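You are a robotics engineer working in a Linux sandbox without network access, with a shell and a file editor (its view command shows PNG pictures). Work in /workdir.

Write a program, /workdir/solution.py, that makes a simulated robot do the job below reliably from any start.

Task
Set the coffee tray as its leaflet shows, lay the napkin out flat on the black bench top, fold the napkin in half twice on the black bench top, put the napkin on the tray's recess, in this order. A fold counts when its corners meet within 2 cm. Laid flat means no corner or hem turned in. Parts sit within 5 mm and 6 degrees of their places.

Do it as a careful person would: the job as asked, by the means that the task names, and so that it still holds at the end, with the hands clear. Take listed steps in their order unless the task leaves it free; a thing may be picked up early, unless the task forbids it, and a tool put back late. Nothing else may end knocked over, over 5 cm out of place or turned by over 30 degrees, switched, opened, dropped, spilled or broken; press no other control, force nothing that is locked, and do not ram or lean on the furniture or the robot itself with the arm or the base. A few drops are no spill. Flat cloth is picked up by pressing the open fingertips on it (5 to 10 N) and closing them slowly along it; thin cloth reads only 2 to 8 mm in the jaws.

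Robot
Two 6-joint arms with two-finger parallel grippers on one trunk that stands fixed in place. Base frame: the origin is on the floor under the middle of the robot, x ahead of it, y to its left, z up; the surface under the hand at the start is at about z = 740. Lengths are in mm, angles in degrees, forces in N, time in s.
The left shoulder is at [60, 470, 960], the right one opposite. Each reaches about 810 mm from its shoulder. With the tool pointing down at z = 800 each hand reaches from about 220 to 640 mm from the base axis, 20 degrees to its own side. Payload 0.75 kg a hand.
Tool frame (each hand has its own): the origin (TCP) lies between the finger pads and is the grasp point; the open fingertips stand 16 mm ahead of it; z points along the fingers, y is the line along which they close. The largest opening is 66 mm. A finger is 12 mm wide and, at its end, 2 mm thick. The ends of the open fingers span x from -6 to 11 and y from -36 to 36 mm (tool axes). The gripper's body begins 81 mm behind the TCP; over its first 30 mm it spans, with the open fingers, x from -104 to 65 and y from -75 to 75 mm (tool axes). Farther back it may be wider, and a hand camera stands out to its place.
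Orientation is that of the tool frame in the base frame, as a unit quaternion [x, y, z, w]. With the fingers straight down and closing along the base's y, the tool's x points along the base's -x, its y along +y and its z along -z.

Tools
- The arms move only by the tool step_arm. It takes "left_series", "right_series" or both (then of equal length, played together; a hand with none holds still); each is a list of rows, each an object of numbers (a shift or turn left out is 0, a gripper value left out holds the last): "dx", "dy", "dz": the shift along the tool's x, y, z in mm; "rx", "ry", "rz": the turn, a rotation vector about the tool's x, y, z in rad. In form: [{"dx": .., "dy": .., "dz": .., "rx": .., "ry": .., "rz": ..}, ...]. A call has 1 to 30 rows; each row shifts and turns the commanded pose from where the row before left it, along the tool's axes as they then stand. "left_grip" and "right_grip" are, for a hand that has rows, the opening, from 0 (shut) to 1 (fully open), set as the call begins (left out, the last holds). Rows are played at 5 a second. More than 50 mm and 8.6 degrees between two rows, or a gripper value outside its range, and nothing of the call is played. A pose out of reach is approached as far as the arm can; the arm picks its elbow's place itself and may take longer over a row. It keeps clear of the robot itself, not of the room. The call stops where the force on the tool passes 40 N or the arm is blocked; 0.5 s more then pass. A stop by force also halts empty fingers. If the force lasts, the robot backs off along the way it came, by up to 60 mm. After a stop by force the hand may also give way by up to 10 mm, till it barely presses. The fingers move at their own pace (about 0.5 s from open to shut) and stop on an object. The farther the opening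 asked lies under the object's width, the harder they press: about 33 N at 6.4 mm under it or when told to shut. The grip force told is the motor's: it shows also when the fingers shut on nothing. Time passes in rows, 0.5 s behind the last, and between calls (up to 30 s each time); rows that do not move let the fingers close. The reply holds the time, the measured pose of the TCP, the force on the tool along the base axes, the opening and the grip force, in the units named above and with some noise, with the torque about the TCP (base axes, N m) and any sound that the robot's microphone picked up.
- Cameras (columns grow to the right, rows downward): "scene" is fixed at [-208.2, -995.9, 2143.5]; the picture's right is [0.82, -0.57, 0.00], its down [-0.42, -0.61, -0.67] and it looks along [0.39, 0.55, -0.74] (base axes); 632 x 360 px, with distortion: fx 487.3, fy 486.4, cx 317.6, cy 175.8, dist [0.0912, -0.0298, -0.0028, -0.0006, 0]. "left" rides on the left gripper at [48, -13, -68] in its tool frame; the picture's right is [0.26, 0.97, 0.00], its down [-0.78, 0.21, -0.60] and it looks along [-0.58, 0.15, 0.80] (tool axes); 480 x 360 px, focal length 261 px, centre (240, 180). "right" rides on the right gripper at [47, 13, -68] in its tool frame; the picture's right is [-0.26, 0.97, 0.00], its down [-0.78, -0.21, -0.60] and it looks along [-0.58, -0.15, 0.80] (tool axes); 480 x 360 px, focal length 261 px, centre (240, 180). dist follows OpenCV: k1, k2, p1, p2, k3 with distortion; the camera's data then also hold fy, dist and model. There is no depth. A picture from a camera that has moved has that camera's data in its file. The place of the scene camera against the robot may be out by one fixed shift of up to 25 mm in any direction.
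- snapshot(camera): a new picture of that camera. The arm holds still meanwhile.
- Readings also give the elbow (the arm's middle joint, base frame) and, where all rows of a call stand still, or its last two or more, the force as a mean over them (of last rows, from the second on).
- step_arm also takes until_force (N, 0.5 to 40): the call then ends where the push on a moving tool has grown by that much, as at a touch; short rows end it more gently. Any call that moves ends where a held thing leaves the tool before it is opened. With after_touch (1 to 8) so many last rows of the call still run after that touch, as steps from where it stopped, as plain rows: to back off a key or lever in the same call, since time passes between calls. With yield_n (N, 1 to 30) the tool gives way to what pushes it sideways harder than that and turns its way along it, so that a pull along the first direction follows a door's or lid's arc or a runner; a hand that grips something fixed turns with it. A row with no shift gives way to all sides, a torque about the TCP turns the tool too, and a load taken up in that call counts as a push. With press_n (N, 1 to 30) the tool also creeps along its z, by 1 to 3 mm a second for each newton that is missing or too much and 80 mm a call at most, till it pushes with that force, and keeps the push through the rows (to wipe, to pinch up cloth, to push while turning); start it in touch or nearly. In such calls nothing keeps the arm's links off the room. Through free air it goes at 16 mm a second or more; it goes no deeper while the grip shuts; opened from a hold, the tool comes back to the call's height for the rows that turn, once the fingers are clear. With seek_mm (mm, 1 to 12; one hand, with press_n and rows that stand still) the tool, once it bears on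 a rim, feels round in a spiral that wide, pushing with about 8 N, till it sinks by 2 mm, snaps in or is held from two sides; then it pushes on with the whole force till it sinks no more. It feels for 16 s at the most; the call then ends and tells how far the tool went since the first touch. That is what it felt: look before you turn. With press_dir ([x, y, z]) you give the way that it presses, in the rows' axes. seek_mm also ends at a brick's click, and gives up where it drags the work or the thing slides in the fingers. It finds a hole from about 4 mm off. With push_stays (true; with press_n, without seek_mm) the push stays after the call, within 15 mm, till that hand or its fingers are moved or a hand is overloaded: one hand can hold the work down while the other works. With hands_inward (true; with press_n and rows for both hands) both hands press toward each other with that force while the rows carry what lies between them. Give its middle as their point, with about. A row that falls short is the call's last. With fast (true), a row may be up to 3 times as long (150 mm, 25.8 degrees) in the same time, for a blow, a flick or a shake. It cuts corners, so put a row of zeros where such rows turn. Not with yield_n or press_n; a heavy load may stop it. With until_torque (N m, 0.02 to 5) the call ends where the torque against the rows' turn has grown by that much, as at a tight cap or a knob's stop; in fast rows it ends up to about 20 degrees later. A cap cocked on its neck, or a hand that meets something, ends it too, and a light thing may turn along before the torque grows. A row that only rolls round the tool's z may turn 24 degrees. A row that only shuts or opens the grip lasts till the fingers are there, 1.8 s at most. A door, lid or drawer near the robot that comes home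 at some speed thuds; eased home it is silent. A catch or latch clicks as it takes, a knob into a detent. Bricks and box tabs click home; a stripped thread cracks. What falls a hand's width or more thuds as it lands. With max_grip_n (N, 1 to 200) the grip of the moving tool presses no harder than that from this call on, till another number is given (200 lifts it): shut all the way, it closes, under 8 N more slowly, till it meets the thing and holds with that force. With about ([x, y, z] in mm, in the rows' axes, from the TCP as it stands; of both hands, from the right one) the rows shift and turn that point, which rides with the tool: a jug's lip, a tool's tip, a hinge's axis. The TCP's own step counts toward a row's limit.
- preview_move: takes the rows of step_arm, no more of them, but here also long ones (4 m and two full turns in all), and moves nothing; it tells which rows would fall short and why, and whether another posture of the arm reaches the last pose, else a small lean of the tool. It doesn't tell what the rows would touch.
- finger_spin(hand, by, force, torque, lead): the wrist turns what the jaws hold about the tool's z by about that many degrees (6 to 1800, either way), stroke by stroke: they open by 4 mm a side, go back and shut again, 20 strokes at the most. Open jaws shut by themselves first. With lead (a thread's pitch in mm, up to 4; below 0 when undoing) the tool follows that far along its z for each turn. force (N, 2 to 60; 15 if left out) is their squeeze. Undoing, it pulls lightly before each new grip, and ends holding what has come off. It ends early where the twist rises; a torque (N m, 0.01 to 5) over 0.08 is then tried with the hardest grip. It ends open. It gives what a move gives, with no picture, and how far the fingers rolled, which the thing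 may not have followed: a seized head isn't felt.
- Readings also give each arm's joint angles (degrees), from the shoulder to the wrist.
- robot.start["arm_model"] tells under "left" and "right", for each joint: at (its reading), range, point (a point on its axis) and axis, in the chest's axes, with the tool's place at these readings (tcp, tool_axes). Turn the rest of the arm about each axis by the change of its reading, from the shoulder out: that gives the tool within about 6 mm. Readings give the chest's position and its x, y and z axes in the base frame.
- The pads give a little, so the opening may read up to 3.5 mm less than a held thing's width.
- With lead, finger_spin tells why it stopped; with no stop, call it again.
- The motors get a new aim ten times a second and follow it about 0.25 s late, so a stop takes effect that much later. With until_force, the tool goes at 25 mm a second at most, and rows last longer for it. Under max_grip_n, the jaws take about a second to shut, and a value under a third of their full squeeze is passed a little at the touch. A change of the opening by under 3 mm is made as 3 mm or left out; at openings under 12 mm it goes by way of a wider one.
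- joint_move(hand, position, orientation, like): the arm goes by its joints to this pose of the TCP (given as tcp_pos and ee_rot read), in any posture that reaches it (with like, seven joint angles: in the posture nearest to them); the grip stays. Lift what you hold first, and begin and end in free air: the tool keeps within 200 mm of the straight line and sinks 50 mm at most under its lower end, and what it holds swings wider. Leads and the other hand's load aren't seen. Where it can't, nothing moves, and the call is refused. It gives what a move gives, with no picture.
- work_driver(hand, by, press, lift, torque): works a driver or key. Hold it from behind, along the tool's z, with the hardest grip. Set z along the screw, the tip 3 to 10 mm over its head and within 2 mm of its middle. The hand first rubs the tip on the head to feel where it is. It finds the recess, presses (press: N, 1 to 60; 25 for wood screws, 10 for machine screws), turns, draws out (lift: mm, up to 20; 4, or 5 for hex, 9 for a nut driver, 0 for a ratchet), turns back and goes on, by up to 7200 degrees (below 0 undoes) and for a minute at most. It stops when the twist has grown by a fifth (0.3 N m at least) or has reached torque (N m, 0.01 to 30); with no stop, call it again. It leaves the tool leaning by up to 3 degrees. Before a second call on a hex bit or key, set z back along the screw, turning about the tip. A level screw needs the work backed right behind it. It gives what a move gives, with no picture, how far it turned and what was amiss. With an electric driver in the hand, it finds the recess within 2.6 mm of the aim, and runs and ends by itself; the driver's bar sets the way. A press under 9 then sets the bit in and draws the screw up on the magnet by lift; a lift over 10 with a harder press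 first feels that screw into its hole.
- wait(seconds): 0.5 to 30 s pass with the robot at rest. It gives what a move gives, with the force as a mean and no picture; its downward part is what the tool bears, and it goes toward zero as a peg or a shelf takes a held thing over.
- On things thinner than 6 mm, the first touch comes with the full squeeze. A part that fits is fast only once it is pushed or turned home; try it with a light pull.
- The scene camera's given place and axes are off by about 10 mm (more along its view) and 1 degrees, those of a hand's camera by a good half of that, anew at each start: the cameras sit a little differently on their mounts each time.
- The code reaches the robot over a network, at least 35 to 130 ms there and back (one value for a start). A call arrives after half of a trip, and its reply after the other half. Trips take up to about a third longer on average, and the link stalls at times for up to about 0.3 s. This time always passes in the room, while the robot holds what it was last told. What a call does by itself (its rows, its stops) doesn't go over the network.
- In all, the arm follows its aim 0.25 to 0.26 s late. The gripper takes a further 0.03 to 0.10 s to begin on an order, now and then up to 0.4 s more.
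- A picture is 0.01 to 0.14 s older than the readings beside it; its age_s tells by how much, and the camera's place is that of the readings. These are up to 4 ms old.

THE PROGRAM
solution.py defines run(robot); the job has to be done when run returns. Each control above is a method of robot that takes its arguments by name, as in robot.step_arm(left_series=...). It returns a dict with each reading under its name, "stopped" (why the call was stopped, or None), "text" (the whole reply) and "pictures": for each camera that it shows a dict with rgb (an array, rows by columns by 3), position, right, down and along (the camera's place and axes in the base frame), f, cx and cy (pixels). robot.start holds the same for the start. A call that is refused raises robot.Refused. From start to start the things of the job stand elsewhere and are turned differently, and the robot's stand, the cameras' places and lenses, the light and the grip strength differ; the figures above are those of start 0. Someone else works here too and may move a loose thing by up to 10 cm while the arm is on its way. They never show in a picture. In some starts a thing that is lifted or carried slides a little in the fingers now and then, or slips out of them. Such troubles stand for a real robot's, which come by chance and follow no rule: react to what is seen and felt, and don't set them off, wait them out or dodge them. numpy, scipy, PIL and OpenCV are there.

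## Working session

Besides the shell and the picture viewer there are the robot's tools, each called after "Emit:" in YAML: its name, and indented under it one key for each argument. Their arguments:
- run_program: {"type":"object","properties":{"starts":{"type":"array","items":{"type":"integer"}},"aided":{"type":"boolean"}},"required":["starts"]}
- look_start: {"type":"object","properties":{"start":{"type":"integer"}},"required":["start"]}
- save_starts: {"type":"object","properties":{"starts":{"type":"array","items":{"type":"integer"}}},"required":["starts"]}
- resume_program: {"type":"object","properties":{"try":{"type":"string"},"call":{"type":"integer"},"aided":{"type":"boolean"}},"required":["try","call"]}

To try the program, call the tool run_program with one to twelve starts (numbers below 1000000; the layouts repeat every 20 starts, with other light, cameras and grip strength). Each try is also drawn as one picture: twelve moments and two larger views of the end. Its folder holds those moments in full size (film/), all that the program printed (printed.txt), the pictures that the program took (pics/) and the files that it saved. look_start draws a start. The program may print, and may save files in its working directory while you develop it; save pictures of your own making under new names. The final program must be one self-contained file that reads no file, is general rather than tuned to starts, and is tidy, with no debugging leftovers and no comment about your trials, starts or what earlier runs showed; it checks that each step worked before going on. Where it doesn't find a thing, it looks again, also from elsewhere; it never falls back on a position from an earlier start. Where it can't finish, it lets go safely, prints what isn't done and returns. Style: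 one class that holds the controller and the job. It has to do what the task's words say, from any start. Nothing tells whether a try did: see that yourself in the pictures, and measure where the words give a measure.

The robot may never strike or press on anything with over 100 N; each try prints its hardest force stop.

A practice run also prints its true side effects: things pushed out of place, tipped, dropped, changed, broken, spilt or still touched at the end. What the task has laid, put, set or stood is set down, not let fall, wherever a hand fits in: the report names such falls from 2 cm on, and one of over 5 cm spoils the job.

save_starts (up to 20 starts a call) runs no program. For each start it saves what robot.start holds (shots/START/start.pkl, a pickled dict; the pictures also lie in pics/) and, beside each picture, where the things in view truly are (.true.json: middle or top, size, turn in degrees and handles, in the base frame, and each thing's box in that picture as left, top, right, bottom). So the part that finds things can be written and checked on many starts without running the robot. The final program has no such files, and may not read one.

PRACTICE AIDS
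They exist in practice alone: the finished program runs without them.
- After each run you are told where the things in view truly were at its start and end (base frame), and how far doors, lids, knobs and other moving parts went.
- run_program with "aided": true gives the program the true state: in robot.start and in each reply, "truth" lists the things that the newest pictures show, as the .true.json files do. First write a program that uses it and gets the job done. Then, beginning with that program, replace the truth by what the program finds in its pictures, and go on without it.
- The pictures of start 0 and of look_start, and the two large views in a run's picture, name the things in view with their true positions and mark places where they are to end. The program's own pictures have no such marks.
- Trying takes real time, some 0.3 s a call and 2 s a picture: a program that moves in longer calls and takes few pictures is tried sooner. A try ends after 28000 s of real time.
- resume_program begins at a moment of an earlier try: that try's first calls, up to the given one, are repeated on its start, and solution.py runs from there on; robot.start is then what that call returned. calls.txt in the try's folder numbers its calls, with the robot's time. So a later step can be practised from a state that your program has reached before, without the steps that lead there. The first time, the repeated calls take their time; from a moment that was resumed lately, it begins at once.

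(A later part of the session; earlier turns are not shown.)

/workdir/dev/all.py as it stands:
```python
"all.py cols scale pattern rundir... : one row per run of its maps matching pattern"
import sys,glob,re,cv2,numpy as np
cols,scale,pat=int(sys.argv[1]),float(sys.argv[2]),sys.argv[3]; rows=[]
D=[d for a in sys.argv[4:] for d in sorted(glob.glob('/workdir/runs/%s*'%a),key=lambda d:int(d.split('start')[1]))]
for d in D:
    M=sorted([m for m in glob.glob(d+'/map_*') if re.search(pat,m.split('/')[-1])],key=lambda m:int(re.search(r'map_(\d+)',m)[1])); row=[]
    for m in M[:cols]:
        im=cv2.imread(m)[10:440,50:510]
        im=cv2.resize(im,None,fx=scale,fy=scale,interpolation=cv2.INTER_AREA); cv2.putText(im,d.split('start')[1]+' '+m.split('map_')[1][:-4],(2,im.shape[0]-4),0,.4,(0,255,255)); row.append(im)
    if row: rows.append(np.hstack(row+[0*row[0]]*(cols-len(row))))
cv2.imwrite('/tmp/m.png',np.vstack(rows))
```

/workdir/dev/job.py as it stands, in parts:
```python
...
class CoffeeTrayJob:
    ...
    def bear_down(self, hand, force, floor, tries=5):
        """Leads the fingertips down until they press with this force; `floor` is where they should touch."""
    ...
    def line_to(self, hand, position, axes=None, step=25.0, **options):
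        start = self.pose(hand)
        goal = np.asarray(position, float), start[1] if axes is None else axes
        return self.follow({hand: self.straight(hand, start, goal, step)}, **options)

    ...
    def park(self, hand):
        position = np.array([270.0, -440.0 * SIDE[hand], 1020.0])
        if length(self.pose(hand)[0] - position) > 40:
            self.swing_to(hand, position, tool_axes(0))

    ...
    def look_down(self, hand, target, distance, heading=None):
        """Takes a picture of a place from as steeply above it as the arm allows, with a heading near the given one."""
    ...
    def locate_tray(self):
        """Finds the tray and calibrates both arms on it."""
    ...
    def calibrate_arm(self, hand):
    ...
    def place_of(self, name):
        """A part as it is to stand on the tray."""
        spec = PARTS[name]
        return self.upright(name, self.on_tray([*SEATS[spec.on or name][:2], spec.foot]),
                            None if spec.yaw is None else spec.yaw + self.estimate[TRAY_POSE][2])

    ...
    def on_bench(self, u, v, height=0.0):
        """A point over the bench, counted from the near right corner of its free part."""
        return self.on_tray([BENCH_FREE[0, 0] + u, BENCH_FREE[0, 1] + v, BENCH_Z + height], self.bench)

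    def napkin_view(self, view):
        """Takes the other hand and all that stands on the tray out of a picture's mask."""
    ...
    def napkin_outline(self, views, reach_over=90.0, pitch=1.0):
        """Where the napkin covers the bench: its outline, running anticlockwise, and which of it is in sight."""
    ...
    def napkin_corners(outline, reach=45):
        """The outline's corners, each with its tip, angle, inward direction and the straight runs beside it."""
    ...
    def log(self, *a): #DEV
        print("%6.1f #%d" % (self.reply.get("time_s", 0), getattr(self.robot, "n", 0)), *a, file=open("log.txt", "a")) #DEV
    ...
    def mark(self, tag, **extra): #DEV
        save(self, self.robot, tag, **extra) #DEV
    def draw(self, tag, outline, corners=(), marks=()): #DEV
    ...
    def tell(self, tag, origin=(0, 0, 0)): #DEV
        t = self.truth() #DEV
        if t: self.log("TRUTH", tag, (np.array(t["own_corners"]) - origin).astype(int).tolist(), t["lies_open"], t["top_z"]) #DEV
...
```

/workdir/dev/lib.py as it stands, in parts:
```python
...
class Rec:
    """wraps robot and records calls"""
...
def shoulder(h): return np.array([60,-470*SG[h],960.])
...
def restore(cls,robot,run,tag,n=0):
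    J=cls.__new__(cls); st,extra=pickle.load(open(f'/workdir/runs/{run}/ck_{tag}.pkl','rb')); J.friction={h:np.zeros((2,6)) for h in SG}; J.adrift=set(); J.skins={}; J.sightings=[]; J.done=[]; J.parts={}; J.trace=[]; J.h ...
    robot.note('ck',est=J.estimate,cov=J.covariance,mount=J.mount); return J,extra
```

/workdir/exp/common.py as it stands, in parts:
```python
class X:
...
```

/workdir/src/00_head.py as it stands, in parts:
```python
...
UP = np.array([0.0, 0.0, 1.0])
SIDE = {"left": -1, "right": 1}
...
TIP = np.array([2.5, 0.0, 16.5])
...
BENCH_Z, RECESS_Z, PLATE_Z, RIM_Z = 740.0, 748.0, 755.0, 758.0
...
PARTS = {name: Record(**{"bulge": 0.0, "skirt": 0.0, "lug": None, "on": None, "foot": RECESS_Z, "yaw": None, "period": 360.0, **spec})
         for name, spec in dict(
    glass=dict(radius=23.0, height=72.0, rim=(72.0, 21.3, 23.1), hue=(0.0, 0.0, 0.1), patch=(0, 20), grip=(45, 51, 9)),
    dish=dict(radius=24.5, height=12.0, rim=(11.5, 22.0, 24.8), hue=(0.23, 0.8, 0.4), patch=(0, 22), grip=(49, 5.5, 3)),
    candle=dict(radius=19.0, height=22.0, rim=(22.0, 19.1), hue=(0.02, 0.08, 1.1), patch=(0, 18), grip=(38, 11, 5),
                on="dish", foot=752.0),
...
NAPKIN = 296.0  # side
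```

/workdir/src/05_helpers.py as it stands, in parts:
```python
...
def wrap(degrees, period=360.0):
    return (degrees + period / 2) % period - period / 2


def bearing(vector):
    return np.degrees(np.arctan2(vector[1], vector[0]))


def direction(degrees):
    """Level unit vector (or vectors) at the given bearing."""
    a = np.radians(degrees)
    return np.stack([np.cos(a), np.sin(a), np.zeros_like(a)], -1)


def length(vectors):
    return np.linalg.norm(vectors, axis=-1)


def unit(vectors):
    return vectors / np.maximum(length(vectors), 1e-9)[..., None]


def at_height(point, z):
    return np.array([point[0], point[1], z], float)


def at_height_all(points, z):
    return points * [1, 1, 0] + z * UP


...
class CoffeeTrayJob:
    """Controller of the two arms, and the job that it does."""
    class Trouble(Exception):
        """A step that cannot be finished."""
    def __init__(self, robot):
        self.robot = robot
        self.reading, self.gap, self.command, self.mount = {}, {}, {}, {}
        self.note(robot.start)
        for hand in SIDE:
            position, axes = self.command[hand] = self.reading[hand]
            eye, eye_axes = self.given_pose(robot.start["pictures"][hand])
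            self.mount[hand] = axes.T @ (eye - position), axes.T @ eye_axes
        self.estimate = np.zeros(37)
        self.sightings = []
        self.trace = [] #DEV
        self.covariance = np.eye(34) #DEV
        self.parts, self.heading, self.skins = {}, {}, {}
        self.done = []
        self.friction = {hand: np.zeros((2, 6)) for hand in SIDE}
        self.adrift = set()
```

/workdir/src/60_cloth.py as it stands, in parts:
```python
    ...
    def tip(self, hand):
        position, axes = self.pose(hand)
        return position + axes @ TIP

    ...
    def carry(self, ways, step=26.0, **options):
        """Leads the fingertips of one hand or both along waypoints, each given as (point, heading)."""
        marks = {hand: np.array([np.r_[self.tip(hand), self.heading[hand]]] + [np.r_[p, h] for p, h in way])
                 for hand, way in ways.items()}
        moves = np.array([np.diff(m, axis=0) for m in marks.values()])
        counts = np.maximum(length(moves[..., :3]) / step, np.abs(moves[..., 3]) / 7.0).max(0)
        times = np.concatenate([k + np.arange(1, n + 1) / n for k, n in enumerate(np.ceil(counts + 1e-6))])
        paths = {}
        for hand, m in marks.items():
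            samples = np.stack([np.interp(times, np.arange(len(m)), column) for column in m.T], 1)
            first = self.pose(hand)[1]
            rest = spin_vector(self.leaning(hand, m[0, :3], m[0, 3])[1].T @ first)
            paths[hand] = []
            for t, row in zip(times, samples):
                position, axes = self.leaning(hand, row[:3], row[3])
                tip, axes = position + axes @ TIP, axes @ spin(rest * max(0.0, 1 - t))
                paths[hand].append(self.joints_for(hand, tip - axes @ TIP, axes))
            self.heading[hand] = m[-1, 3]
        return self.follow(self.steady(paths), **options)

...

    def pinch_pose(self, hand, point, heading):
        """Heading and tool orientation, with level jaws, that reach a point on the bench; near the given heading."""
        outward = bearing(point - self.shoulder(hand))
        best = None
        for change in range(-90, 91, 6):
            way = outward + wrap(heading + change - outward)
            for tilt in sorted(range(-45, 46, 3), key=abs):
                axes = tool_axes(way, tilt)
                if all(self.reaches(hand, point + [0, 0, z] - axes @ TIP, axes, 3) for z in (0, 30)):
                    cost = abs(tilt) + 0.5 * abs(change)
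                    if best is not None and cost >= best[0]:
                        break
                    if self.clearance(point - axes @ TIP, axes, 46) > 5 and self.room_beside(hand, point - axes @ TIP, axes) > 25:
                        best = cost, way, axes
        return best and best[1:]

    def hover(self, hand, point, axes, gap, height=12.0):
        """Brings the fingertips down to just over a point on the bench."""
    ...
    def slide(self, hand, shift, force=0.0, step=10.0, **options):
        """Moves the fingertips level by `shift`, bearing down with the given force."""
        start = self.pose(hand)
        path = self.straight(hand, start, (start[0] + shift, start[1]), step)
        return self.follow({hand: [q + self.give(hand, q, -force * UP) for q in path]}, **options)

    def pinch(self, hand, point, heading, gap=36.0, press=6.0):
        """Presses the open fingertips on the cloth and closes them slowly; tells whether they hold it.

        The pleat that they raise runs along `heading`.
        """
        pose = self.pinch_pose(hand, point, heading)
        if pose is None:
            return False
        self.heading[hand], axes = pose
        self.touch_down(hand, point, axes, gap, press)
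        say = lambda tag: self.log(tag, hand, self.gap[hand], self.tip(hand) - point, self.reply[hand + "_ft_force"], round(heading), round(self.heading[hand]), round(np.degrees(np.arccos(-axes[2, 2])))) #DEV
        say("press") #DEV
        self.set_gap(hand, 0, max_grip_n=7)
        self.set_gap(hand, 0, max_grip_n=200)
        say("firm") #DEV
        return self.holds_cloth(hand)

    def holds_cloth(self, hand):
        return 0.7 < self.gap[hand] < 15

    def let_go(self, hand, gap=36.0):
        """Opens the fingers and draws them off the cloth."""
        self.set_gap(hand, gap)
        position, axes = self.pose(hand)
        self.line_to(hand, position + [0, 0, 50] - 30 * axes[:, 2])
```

View /tmp/m.png

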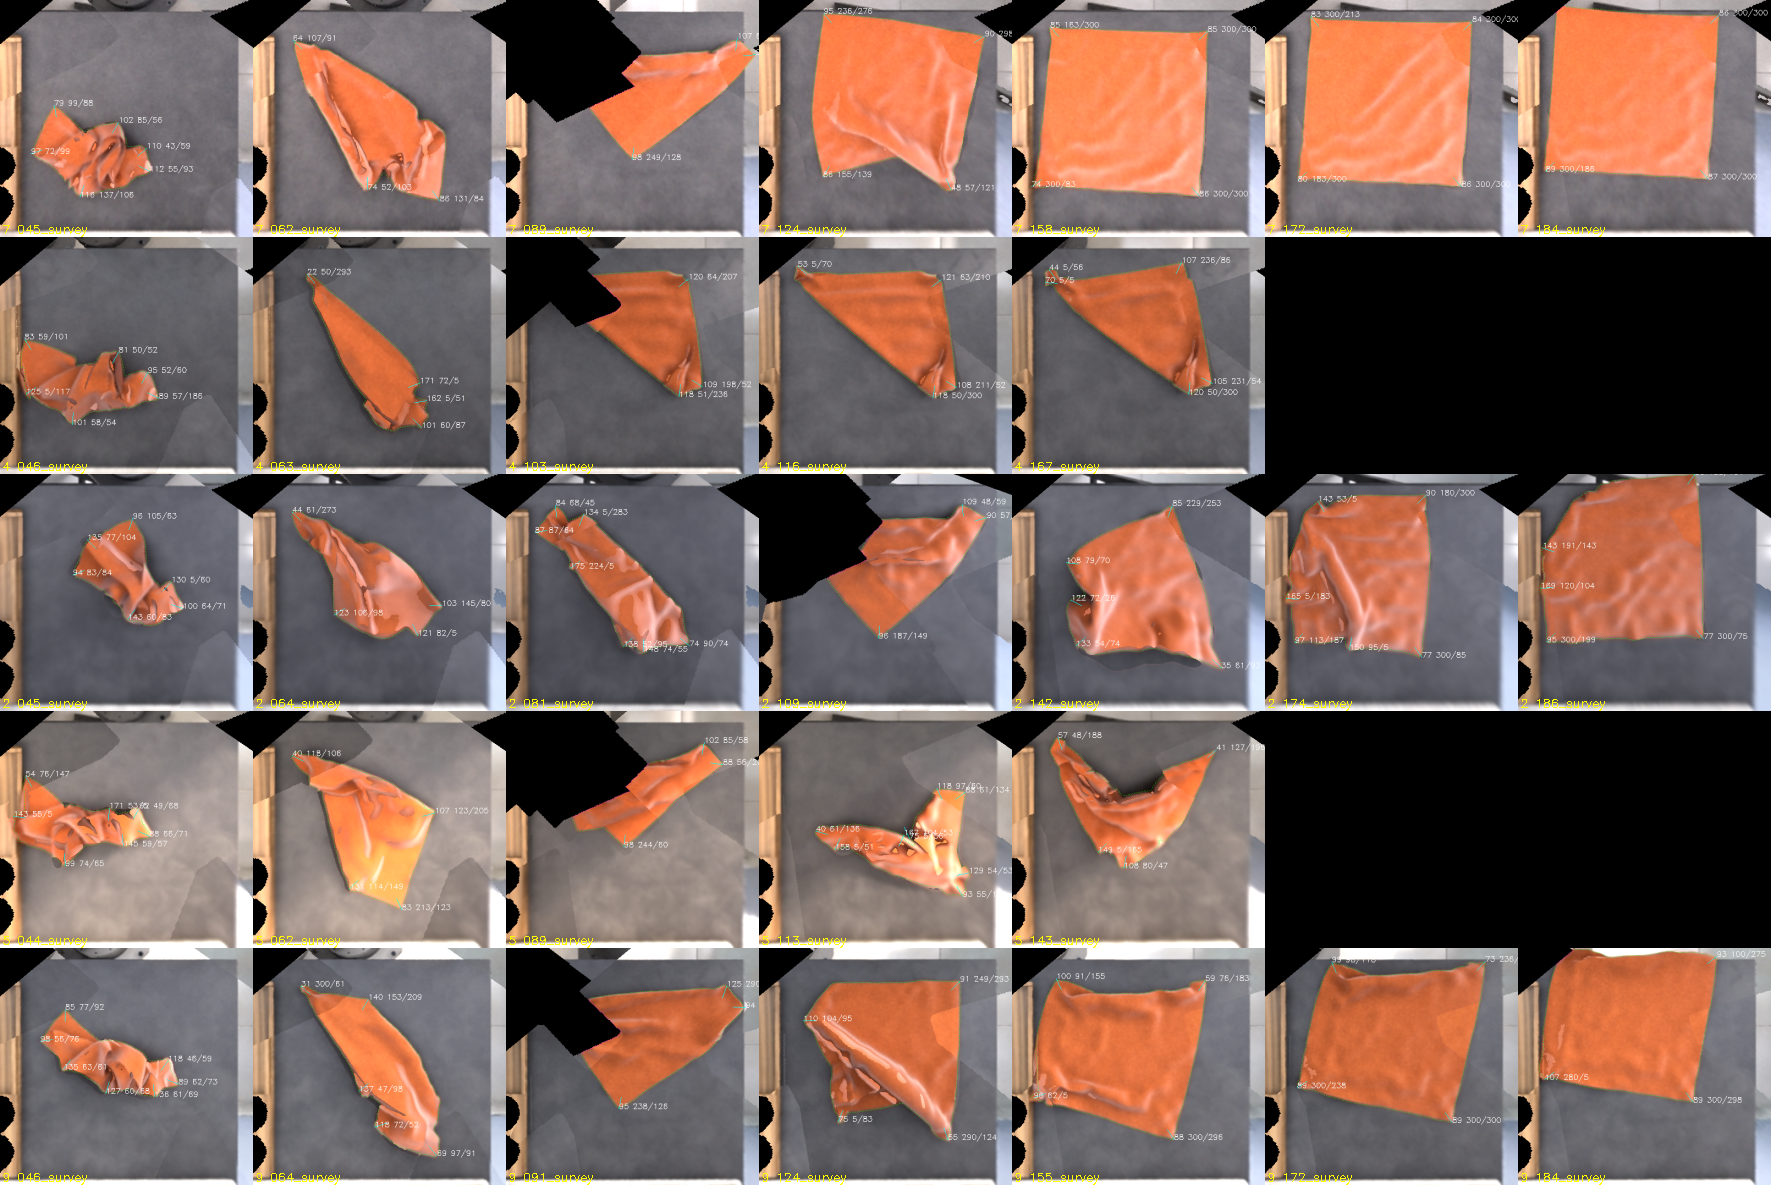

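```bash
cd /workdir; cp src/65_spread.py dev/65_spread_loop.py
python3 - <<'E'
import re
p='/workdir/src/60_cloth.py'; s=open(p).read()
s=s.replace('''        """Leads the fingertips of one hand or both along waypoints, each given as (point, heading)."""
        marks = {hand: np.array([np.r_[self.tip(hand), self.heading[hand]]] + [np.r_[p, h] for p, h in way])
                 for hand, way in ways.items()}
''','''        """Leads one hand or both along waypoints, each a point and the bearing in which the held cloth leaves it."""
        marks = {}
        for hand, way in ways.items():
            rows = [np.r_[self.tip(hand), self.heading[hand]]]
            for point, inward in way:
                heading = rows[-1][3] + wrap(inward + self.twist[hand] - rows[-1][3])
                roll = heading - bearing(point - self.shoulder(hand))
                rows.append(np.r_[point, heading - 360 * np.sign(roll) * (abs(roll) > 205)])
            marks[hand] = np.array(rows)
''')
s=s.replace('''    def pinch(self, hand, point, heading, gap=36.0, press=6.0):''','''    def pinch(self, hand, point, inward, gap=36.0, press=6.0):''')
s=s.replace('''        The pleat that they raise runs along `heading`.
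        """
        pose = self.pinch_pose(hand, point, heading)
        if pose is None:
            return False
        self.heading[hand], axes = pose
''','''        The pleat that they raise runs along the bearing `inward`.
        """
        pose = self.pinch_pose(hand, point, inward)
        if pose is None:
            return False
        self.heading[hand], axes = pose
        self.twist[hand] = wrap(pose[0] - inward)
''')
s=s.replace('''round(heading), round(self.heading[hand])''','''round(inward), round(self.heading[hand])''')
s=s.replace('''        """Heading and tool orientation, with level jaws, that reach a point on the bench; near the given heading."""
        outward = bearing(point - self.shoulder(hand))
        best = None
        for change in range(-90, 91, 6):
            way = outward + wrap(heading + change - outward)
''','''        """Heading and tool orientation, with level jaws, that reach a point on the bench; nearly along `line`."""
        outward = bearing(point - self.shoulder(hand))
        best = None
        for change in sorted(range(-90, 91, 6), key=abs):
            way = outward + wrap(line + change - outward, 180)
''').replace('def pinch_pose(self, hand, point, heading):','def pinch_pose(self, hand, point, line):')
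open(p,'w').write(s)
p='/workdir/src/05_helpers.py'; s=open(p).read()
s=s.replace("self.parts, self.heading, self.skins = {}, {}, {}","self.parts, self.heading, self.twist, self.skins = {}, {}, {}, {}")
open(p,'w').write(s)
p='/workdir/dev/lib.py'; s=open(p).read()
s=s.replace("J.heading={};","J.heading={}; J.twist={};")
open(p,'w').write(s)
E
cat > src/65_spread.py <<'E'

    # ---------------------------------------------------------------- spreading the napkin

    def survey_napkin(self):
        """The napkin's outline, seen from high above by the left hand."""
        middle, ways = (self.on_bench(215, 190), (-50, 25)) if self.gap["right"] > 20 else (self.on_bench(270, 240), (-20, 40))
        ways = sorted(ways, key=lambda way: abs(wrap(way - self.heading.get("left", 0))))
        outline = self.napkin_outline([self.napkin_view(self.look_down("left", middle, 470, way)) for way in ways])
        self.draw("survey", outline, self.napkin_corners(outline) if outline else []); self.tell("survey %.2f" % (outline.area / NAPKIN ** 2 if outline else 0)) #DEV
        if outline is None:
            raise self.Trouble("the napkin is not on the bench")
        return outline

    def outline_near(self, hand, place, distance=270.0):
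        """The part of the napkin's outline that a hand sees from near a place."""
        target = place - 20 * unit(at_height(place - self.shoulder(hand), 0))
        outline = self.napkin_outline([self.napkin_view(self.look_down(hand, target, distance))])
        self.draw("near" + hand[0], outline, self.napkin_corners(outline) if outline else [], [place]); self.tell("near", self.on_bench(0, 0)) #DEV
        return outline

    @staticmethod
    def corner_flaw(corner):
        """How unlike a true, flat corner of the napkin a corner of its outline is."""
        return min(abs(corner.angle - 89) + 3 * corner.blunt + 0.4 * max(0, 90 - min(corner.runs)), 70)

    @staticmethod
    def hold_point(corner, deeper=0.0):
        """Where both fingers land on the cloth at a corner."""
        return corner.tip + (np.clip(26 / np.tan(np.radians(corner.angle / 2)), 26, 36) + deeper) * corner.inward

    def within_reach(self, hand, corner, askew=90.0):
        pose = self.pinch_pose(hand, self.hold_point(corner), bearing(corner.inward))
        return pose is not None and abs(wrap(pose[0] - bearing(corner.inward), 180)) <= askew

    def take_corner(self, hand, place, within=25.0, cost=None):
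        """Looks at a place from near by, and pinches the napkin at the corner that lies there."""
        for attempt in range(3):
            outline = self.outline_near(hand, place, 270 + 30 * attempt)
            corners = [c for c in self.napkin_corners(outline) if length(c.tip - place) < within] if outline else []
            corners = [c for c in corners if self.within_reach(hand, c)]
            if corners:
                corner = min(corners, key=cost or (lambda c: length(c.tip - place)))
                self.log("corner", hand, (corner.tip - self.on_bench(0, 0))[:2].round(), round(corner.angle), corner.runs, round(self.corner_flaw(corner))) #DEV
                if self.pinch(hand, self.hold_point(corner, 4.0 * attempt), bearing(corner.inward), 36 + 4 * attempt, 6 + attempt):
                    return True
                self.let_go(hand)
        return False

    def take_best_corner(self, outline):
        """Pinches the napkin with the left hand where it looks most like one of its corners."""
        corners = [c for c in self.napkin_corners(outline) if self.within_reach("left", c)]
        return any(self.take_corner("left", c.tip) for c in sorted(corners, key=self.corner_flaw)[:3])

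    def trail_out(self):
        """Lifts the napkin by the left hand's hold and lays it out at length, its tail within the right hand's reach."""
        start, inward = self.tip("left"), self.heading["left"] - self.twist["left"]
        stroke = ((0, 5, 425), (-15, -5, 400), (-15, -5, 355), (40, 40, 350), (310, 268, 25), (330, 285, 20))
        rise = [(start + 70 * UP, inward), (at_height(0.5 * (start + self.on_bench(120, 140)), BENCH_Z + 430), 220)]
        self.carry({"left": rise + [(self.on_bench(*point), 220) for point in stroke]}, rest=1)
        return self.holds_cloth("left")

    def take_tail(self):
        """Pinches the trailing end with the right hand, a little beside its tip."""
        for attempt in range(3):
            outline = self.outline_near("right", self.on_bench(70, 65), 300)
            if outline is None:
                return False
            points = at_height_all(outline.points, BENCH_Z)
            points = np.roll(points, -np.argmax(length(points - self.tip("left"))), 0)
            for beside in range(60 - 15 * attempt, 0, -10):
                edge = unit(points[beside + 15] - points[beside - 15])
                point = points[beside] + 22 * np.cross(UP, edge)
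                inward = bearing(self.tip("left") - point)
                if self.pinch_pose("right", point, inward):
                    self.log("tail", (points[0] - self.on_bench(0, 0))[:2].round(), beside) #DEV
                    if self.pinch("right", point, inward, 36 + 4 * attempt, 6 + attempt):
                        return True
                    self.let_go("right")
                    break
        return False

    def hoist(self, spacing, stroke, splay):
        """Lifts the napkin with both hands and leads them side by side.

        A mark of the stroke holds their middle's place, and the bearing from the right hand to the left.  The cloth
        leaves each hand at the angle `splay` from that line, toward the far side when the hands are abreast.
        """
        left, right = self.tip("left"), self.tip("right")
        first = np.r_[(0.5 * (left + right) - self.on_bench(0, 0))[:2], stroke[0][2], bearing(left - right)]
        marks = list(np.linspace(first, stroke[0], 2 + int(abs(stroke[0][3] - first[3]) / 25))) + list(stroke[1:])
        self.carry({hand: [(self.on_bench(u, v, z) - side * spacing / 2 * direction(line), line + 90 - side * (90 + splay))
                           for u, v, z, line in marks] for hand, side in SIDE.items()}, rest=1)
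        return all(map(self.holds_cloth, SIDE))

    def lay_toward(self, spacing=246.0):
        """Lays the napkin down toward the robot, by the two corners that the hands hold."""
        stroke = ((300, 325), (375, 300), (375, 295), (375, 290), (325, 240), (85, 12), (50, 4))
        laid = self.hoist(spacing, [(u, 55 + spacing / 2, z, 90) for u, z in stroke], 45.0)
        self.tell("laid", self.on_bench(0, 0)) #DEV
        return laid

    def lay_away(self, spacing=246.0):
        """Lays the napkin down away from the robot, so that its free hem comes to lie nearest."""
        stroke = ((60, 325), (0, 305), (0, 300), (0, 295), (50, 240), (165, 125), (210, 85))
        self.hoist(spacing, [(u, 55 + spacing / 2, z, 90) for u, z in stroke], -35.0)
        self.let_go("right")
        self.carry({"left": [(self.on_bench(280, 55 + spacing, 6), 235)]})
        self.let_go("left")

    def offer_corner(self):
        """Lays the napkin, held across its diagonal, so that a hanging corner lands within the right hand's reach."""
        spacing = np.clip(length(self.tip("left") - self.tip("right")), 240, 330)
        stroke = ((30, 35, 310), (-12, 3, 290), (-12, 3, 220), (40, 44, 215), (130, 115, 125))
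        self.hoist(spacing, [(u, v, z, 128) for u, v, z in stroke], 0.0)
        self.tell("offer %d" % spacing, self.on_bench(0, 0)) #DEV
        self.carry({"left": [(self.on_bench(55, 275, 60), 308)], "right": [(self.on_bench(205, 75, 90), 128)]})
        self.let_go("right")
        return self.holds_cloth("left")

    def release(self):
        """Lets go with the right hand, then sets down what the left one holds."""
        if self.gap["right"] < 20:
            self.let_go("right")
        self.park("right")
        if self.gap["left"] < 20:
            if self.tip("left")[2] > BENCH_Z + 25 and self.holds_cloth("left"):
                u, v, _ = self.tip("left") - self.on_bench(0, 0)
                place = self.on_bench(np.clip(u + 30, 120, 300), np.clip(v, 120, 300), 14)
                self.carry({"left": [(place, self.heading["left"] - self.twist["left"])]})
            self.let_go("left")

    def take_hem(self, outline):
        """Works from any heap to a hold on two neighbouring corners."""
        lowest = lambda corner: corner.tip @ direction(38.0) + self.corner_flaw(corner)
        return (self.take_best_corner(outline) and self.trail_out() and self.take_tail() and self.offer_corner()
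                and self.take_corner("right", self.on_bench(45, 50), 100.0, lowest))

    def square_of(self, outline):
        """The outline's outermost points along the diagonals of its square, from the near right one anticlockwise."""
        box = cv2.minAreaRect(outline.points[:, :2].astype(np.float32))
        ways = direction(wrap(box[2], 90) + np.array([225.0, 315.0, 45.0, 135.0]))
        return at_height_all(outline.points[(outline.points @ ways.T).argmax(0)], BENCH_Z)

    def drag(self, point, shift, skim=0.0):
        """Draws the napkin along by the left hand's shut fingertips, which first skim up to `point` over it."""
        way = unit(shift)
        poses = [self.pinch_pose("left", place, bearing(way)) for place in (point - skim * way, point + shift)]
        if None in poses:
            return False
        self.heading["left"], axes = max(poses, key=lambda pose: pose[1][2, 2])
        self.hover("left", point - skim * way, axes, 0, 4.0)
        self.line_to("left", point + 3 * UP - axes @ TIP, axes, step=10, rest=1)
        self.bear_down("left", 4.0, BENCH_Z + 2)
        self.slide("left", shift, 4.0, rest=1)
        self.line_to("left", self.pose("left")[0] + 45 * UP)
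        return True
E
python3 - <<'E'
import numpy as np
for side in(-1,1):
    print(side,[ (90+90-side*(90+s))%360 for s in (45,-35)], (128+90-side*90)%360)
E
cat > exp/flat4.py <<'E'
exec(open('/workdir/exp/common.py').read())
def run(robot):
    robot=Rec(robot); J=CoffeeTrayJob(robot)
    J.locate_tray()
    for h in SIDE: J.calibrate_arm(h); J.park(h)
    J.done=list(PARTS); J.parts={n:J.place_of(n) for n in PARTS}
    J.mark('cal'); x=X(J,robot)
    for k in range(2):
        o=J.survey_napkin(); J.mark('c%d'%k)
        if J.take_hem(o): J.mark('h%d'%k); J.lay_toward()
        J.release()
    o=J.survey_napkin(); J.mark('c2')
E
python3 dev/build.py exp/flat4.py; cat dev/dry.py | head -40
```

```text
-1 [315, 235] 308
1 [45, 125] 128
"""dry.py RUN CALL : runs solution.py against a crude stand-in (ideal arms, napkin drawn as a still quad) to catch coding errors"""
import sys,os,runpy,numpy as np,cv2,time; sys.path.insert(0,'/workdir/dev')
from lib import load,Rot
import job
L=load(f'/workdir/runs/{sys.argv[1]}/log.pkl'); N=int(sys.argv[2])
calls=[r for n,k,r in L if n!='note']; first=int(sys.argv[3]) if len(sys.argv)>3 else 0
calls=calls[:N-first+1]
class Dry:
    class Refused(Exception): pass
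    def __init__(s):
        s.state=dict(next(r for r in calls[::-1] if 'left_tcp_pos' in r)); s.state.pop('pictures',None); s.start={**calls[0],**s.state}
        s.truth=next((r['truth'] for r in calls[::-1] if any(t['name']=='napkin' for t in r.get('truth') or [])),[])
        s.mount=job.CoffeeTrayJob(type('F',(),{'start':load('/workdir/runs/035_start2/log.pkl')[0][2]})).mount; s.n=0; s.rows=0
    def rep(s,**k): s.n+=1; return {**s.state,'stopped':None,'truth':s.truth,**k}
    def pose(s,h): return np.array(s.state[h+'_tcp_pos'],float),Rot.from_quat(s.state[h+'_ee_rot']).as_matrix()
    def step_arm(s,**kw):
        for h in ('left','right'):
            p,R=s.pose(h)
            for r in kw.get(h+'_series',[]):
                d=np.array([r.get(k,0) for k in('dx','dy','dz')]); w=[r.get(k,0) for k in('rx','ry','rz')]
                assert np.linalg.norm(d)<50.01*(3 if kw.get('fast') else 1) and np.isfinite(d).all(); p=p+R@d; R=R@Rot.from_rotvec(w).as_matrix(); s.rows+=1
            s.state[h+'_tcp_pos']=p; s.state[h+'_ee_rot']=Rot.from_matrix(R).as_quat(); s.state[h+'_ft_force']=[0,0,float(np.clip(748-(p+16*R[:,2])[2],0,20))*3]; s.state.pop(h+'_mean force',None)
            if h+'_grip' in kw: s.state[h+'_finger_gap']=max(2,66*kw[h+'_grip'])
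        return s.rep()
    def joint_move(s,hand,position,orientation,like=None): s.state[hand+'_tcp_pos']=position; s.state[hand+'_ee_rot']=orientation; return s.rep()
    def wait(s,**k): return s.rep()
    def snapshot(s,camera):
        h='left' if camera=='scene' else camera
        p,R=s.pose(h); e=p+R@s.mount[h][0]; A=R@s.mount[h][1]; im=np.full((360,480,3),70,np.uint8)
        for t in s.truth:
            if t['name']=='napkin':
                c=np.array(t['own_corners'],float); c[:,2]=741; l=(c-e)@A; l[:,2]=np.maximum(l[:,2],5); cv2.fillPoly(im,[(l[:,:2]/l[:,2:]*261+[240,180]).astype(np.int32)],(220,110,50))
        s.n+=1; return dict(stopped=None,truth=s.truth,pictures={camera:dict(rgb=im,position=e,right=A[:,0],down=A[:,1],along=A[:,2],f=261,cx=240,cy=180)})
os.makedirs('/tmp/dry',exist_ok=True); os.chdir('/tmp/dry'); os.system('rm -f /tmp/dry/*'); r=Dry(); t=time.time()
runpy.run_path('/workdir/solution.py')['run'](r); print('dry ok: calls',r.n,'rows',r.rows,'cpu',round(time.time()-t))
```

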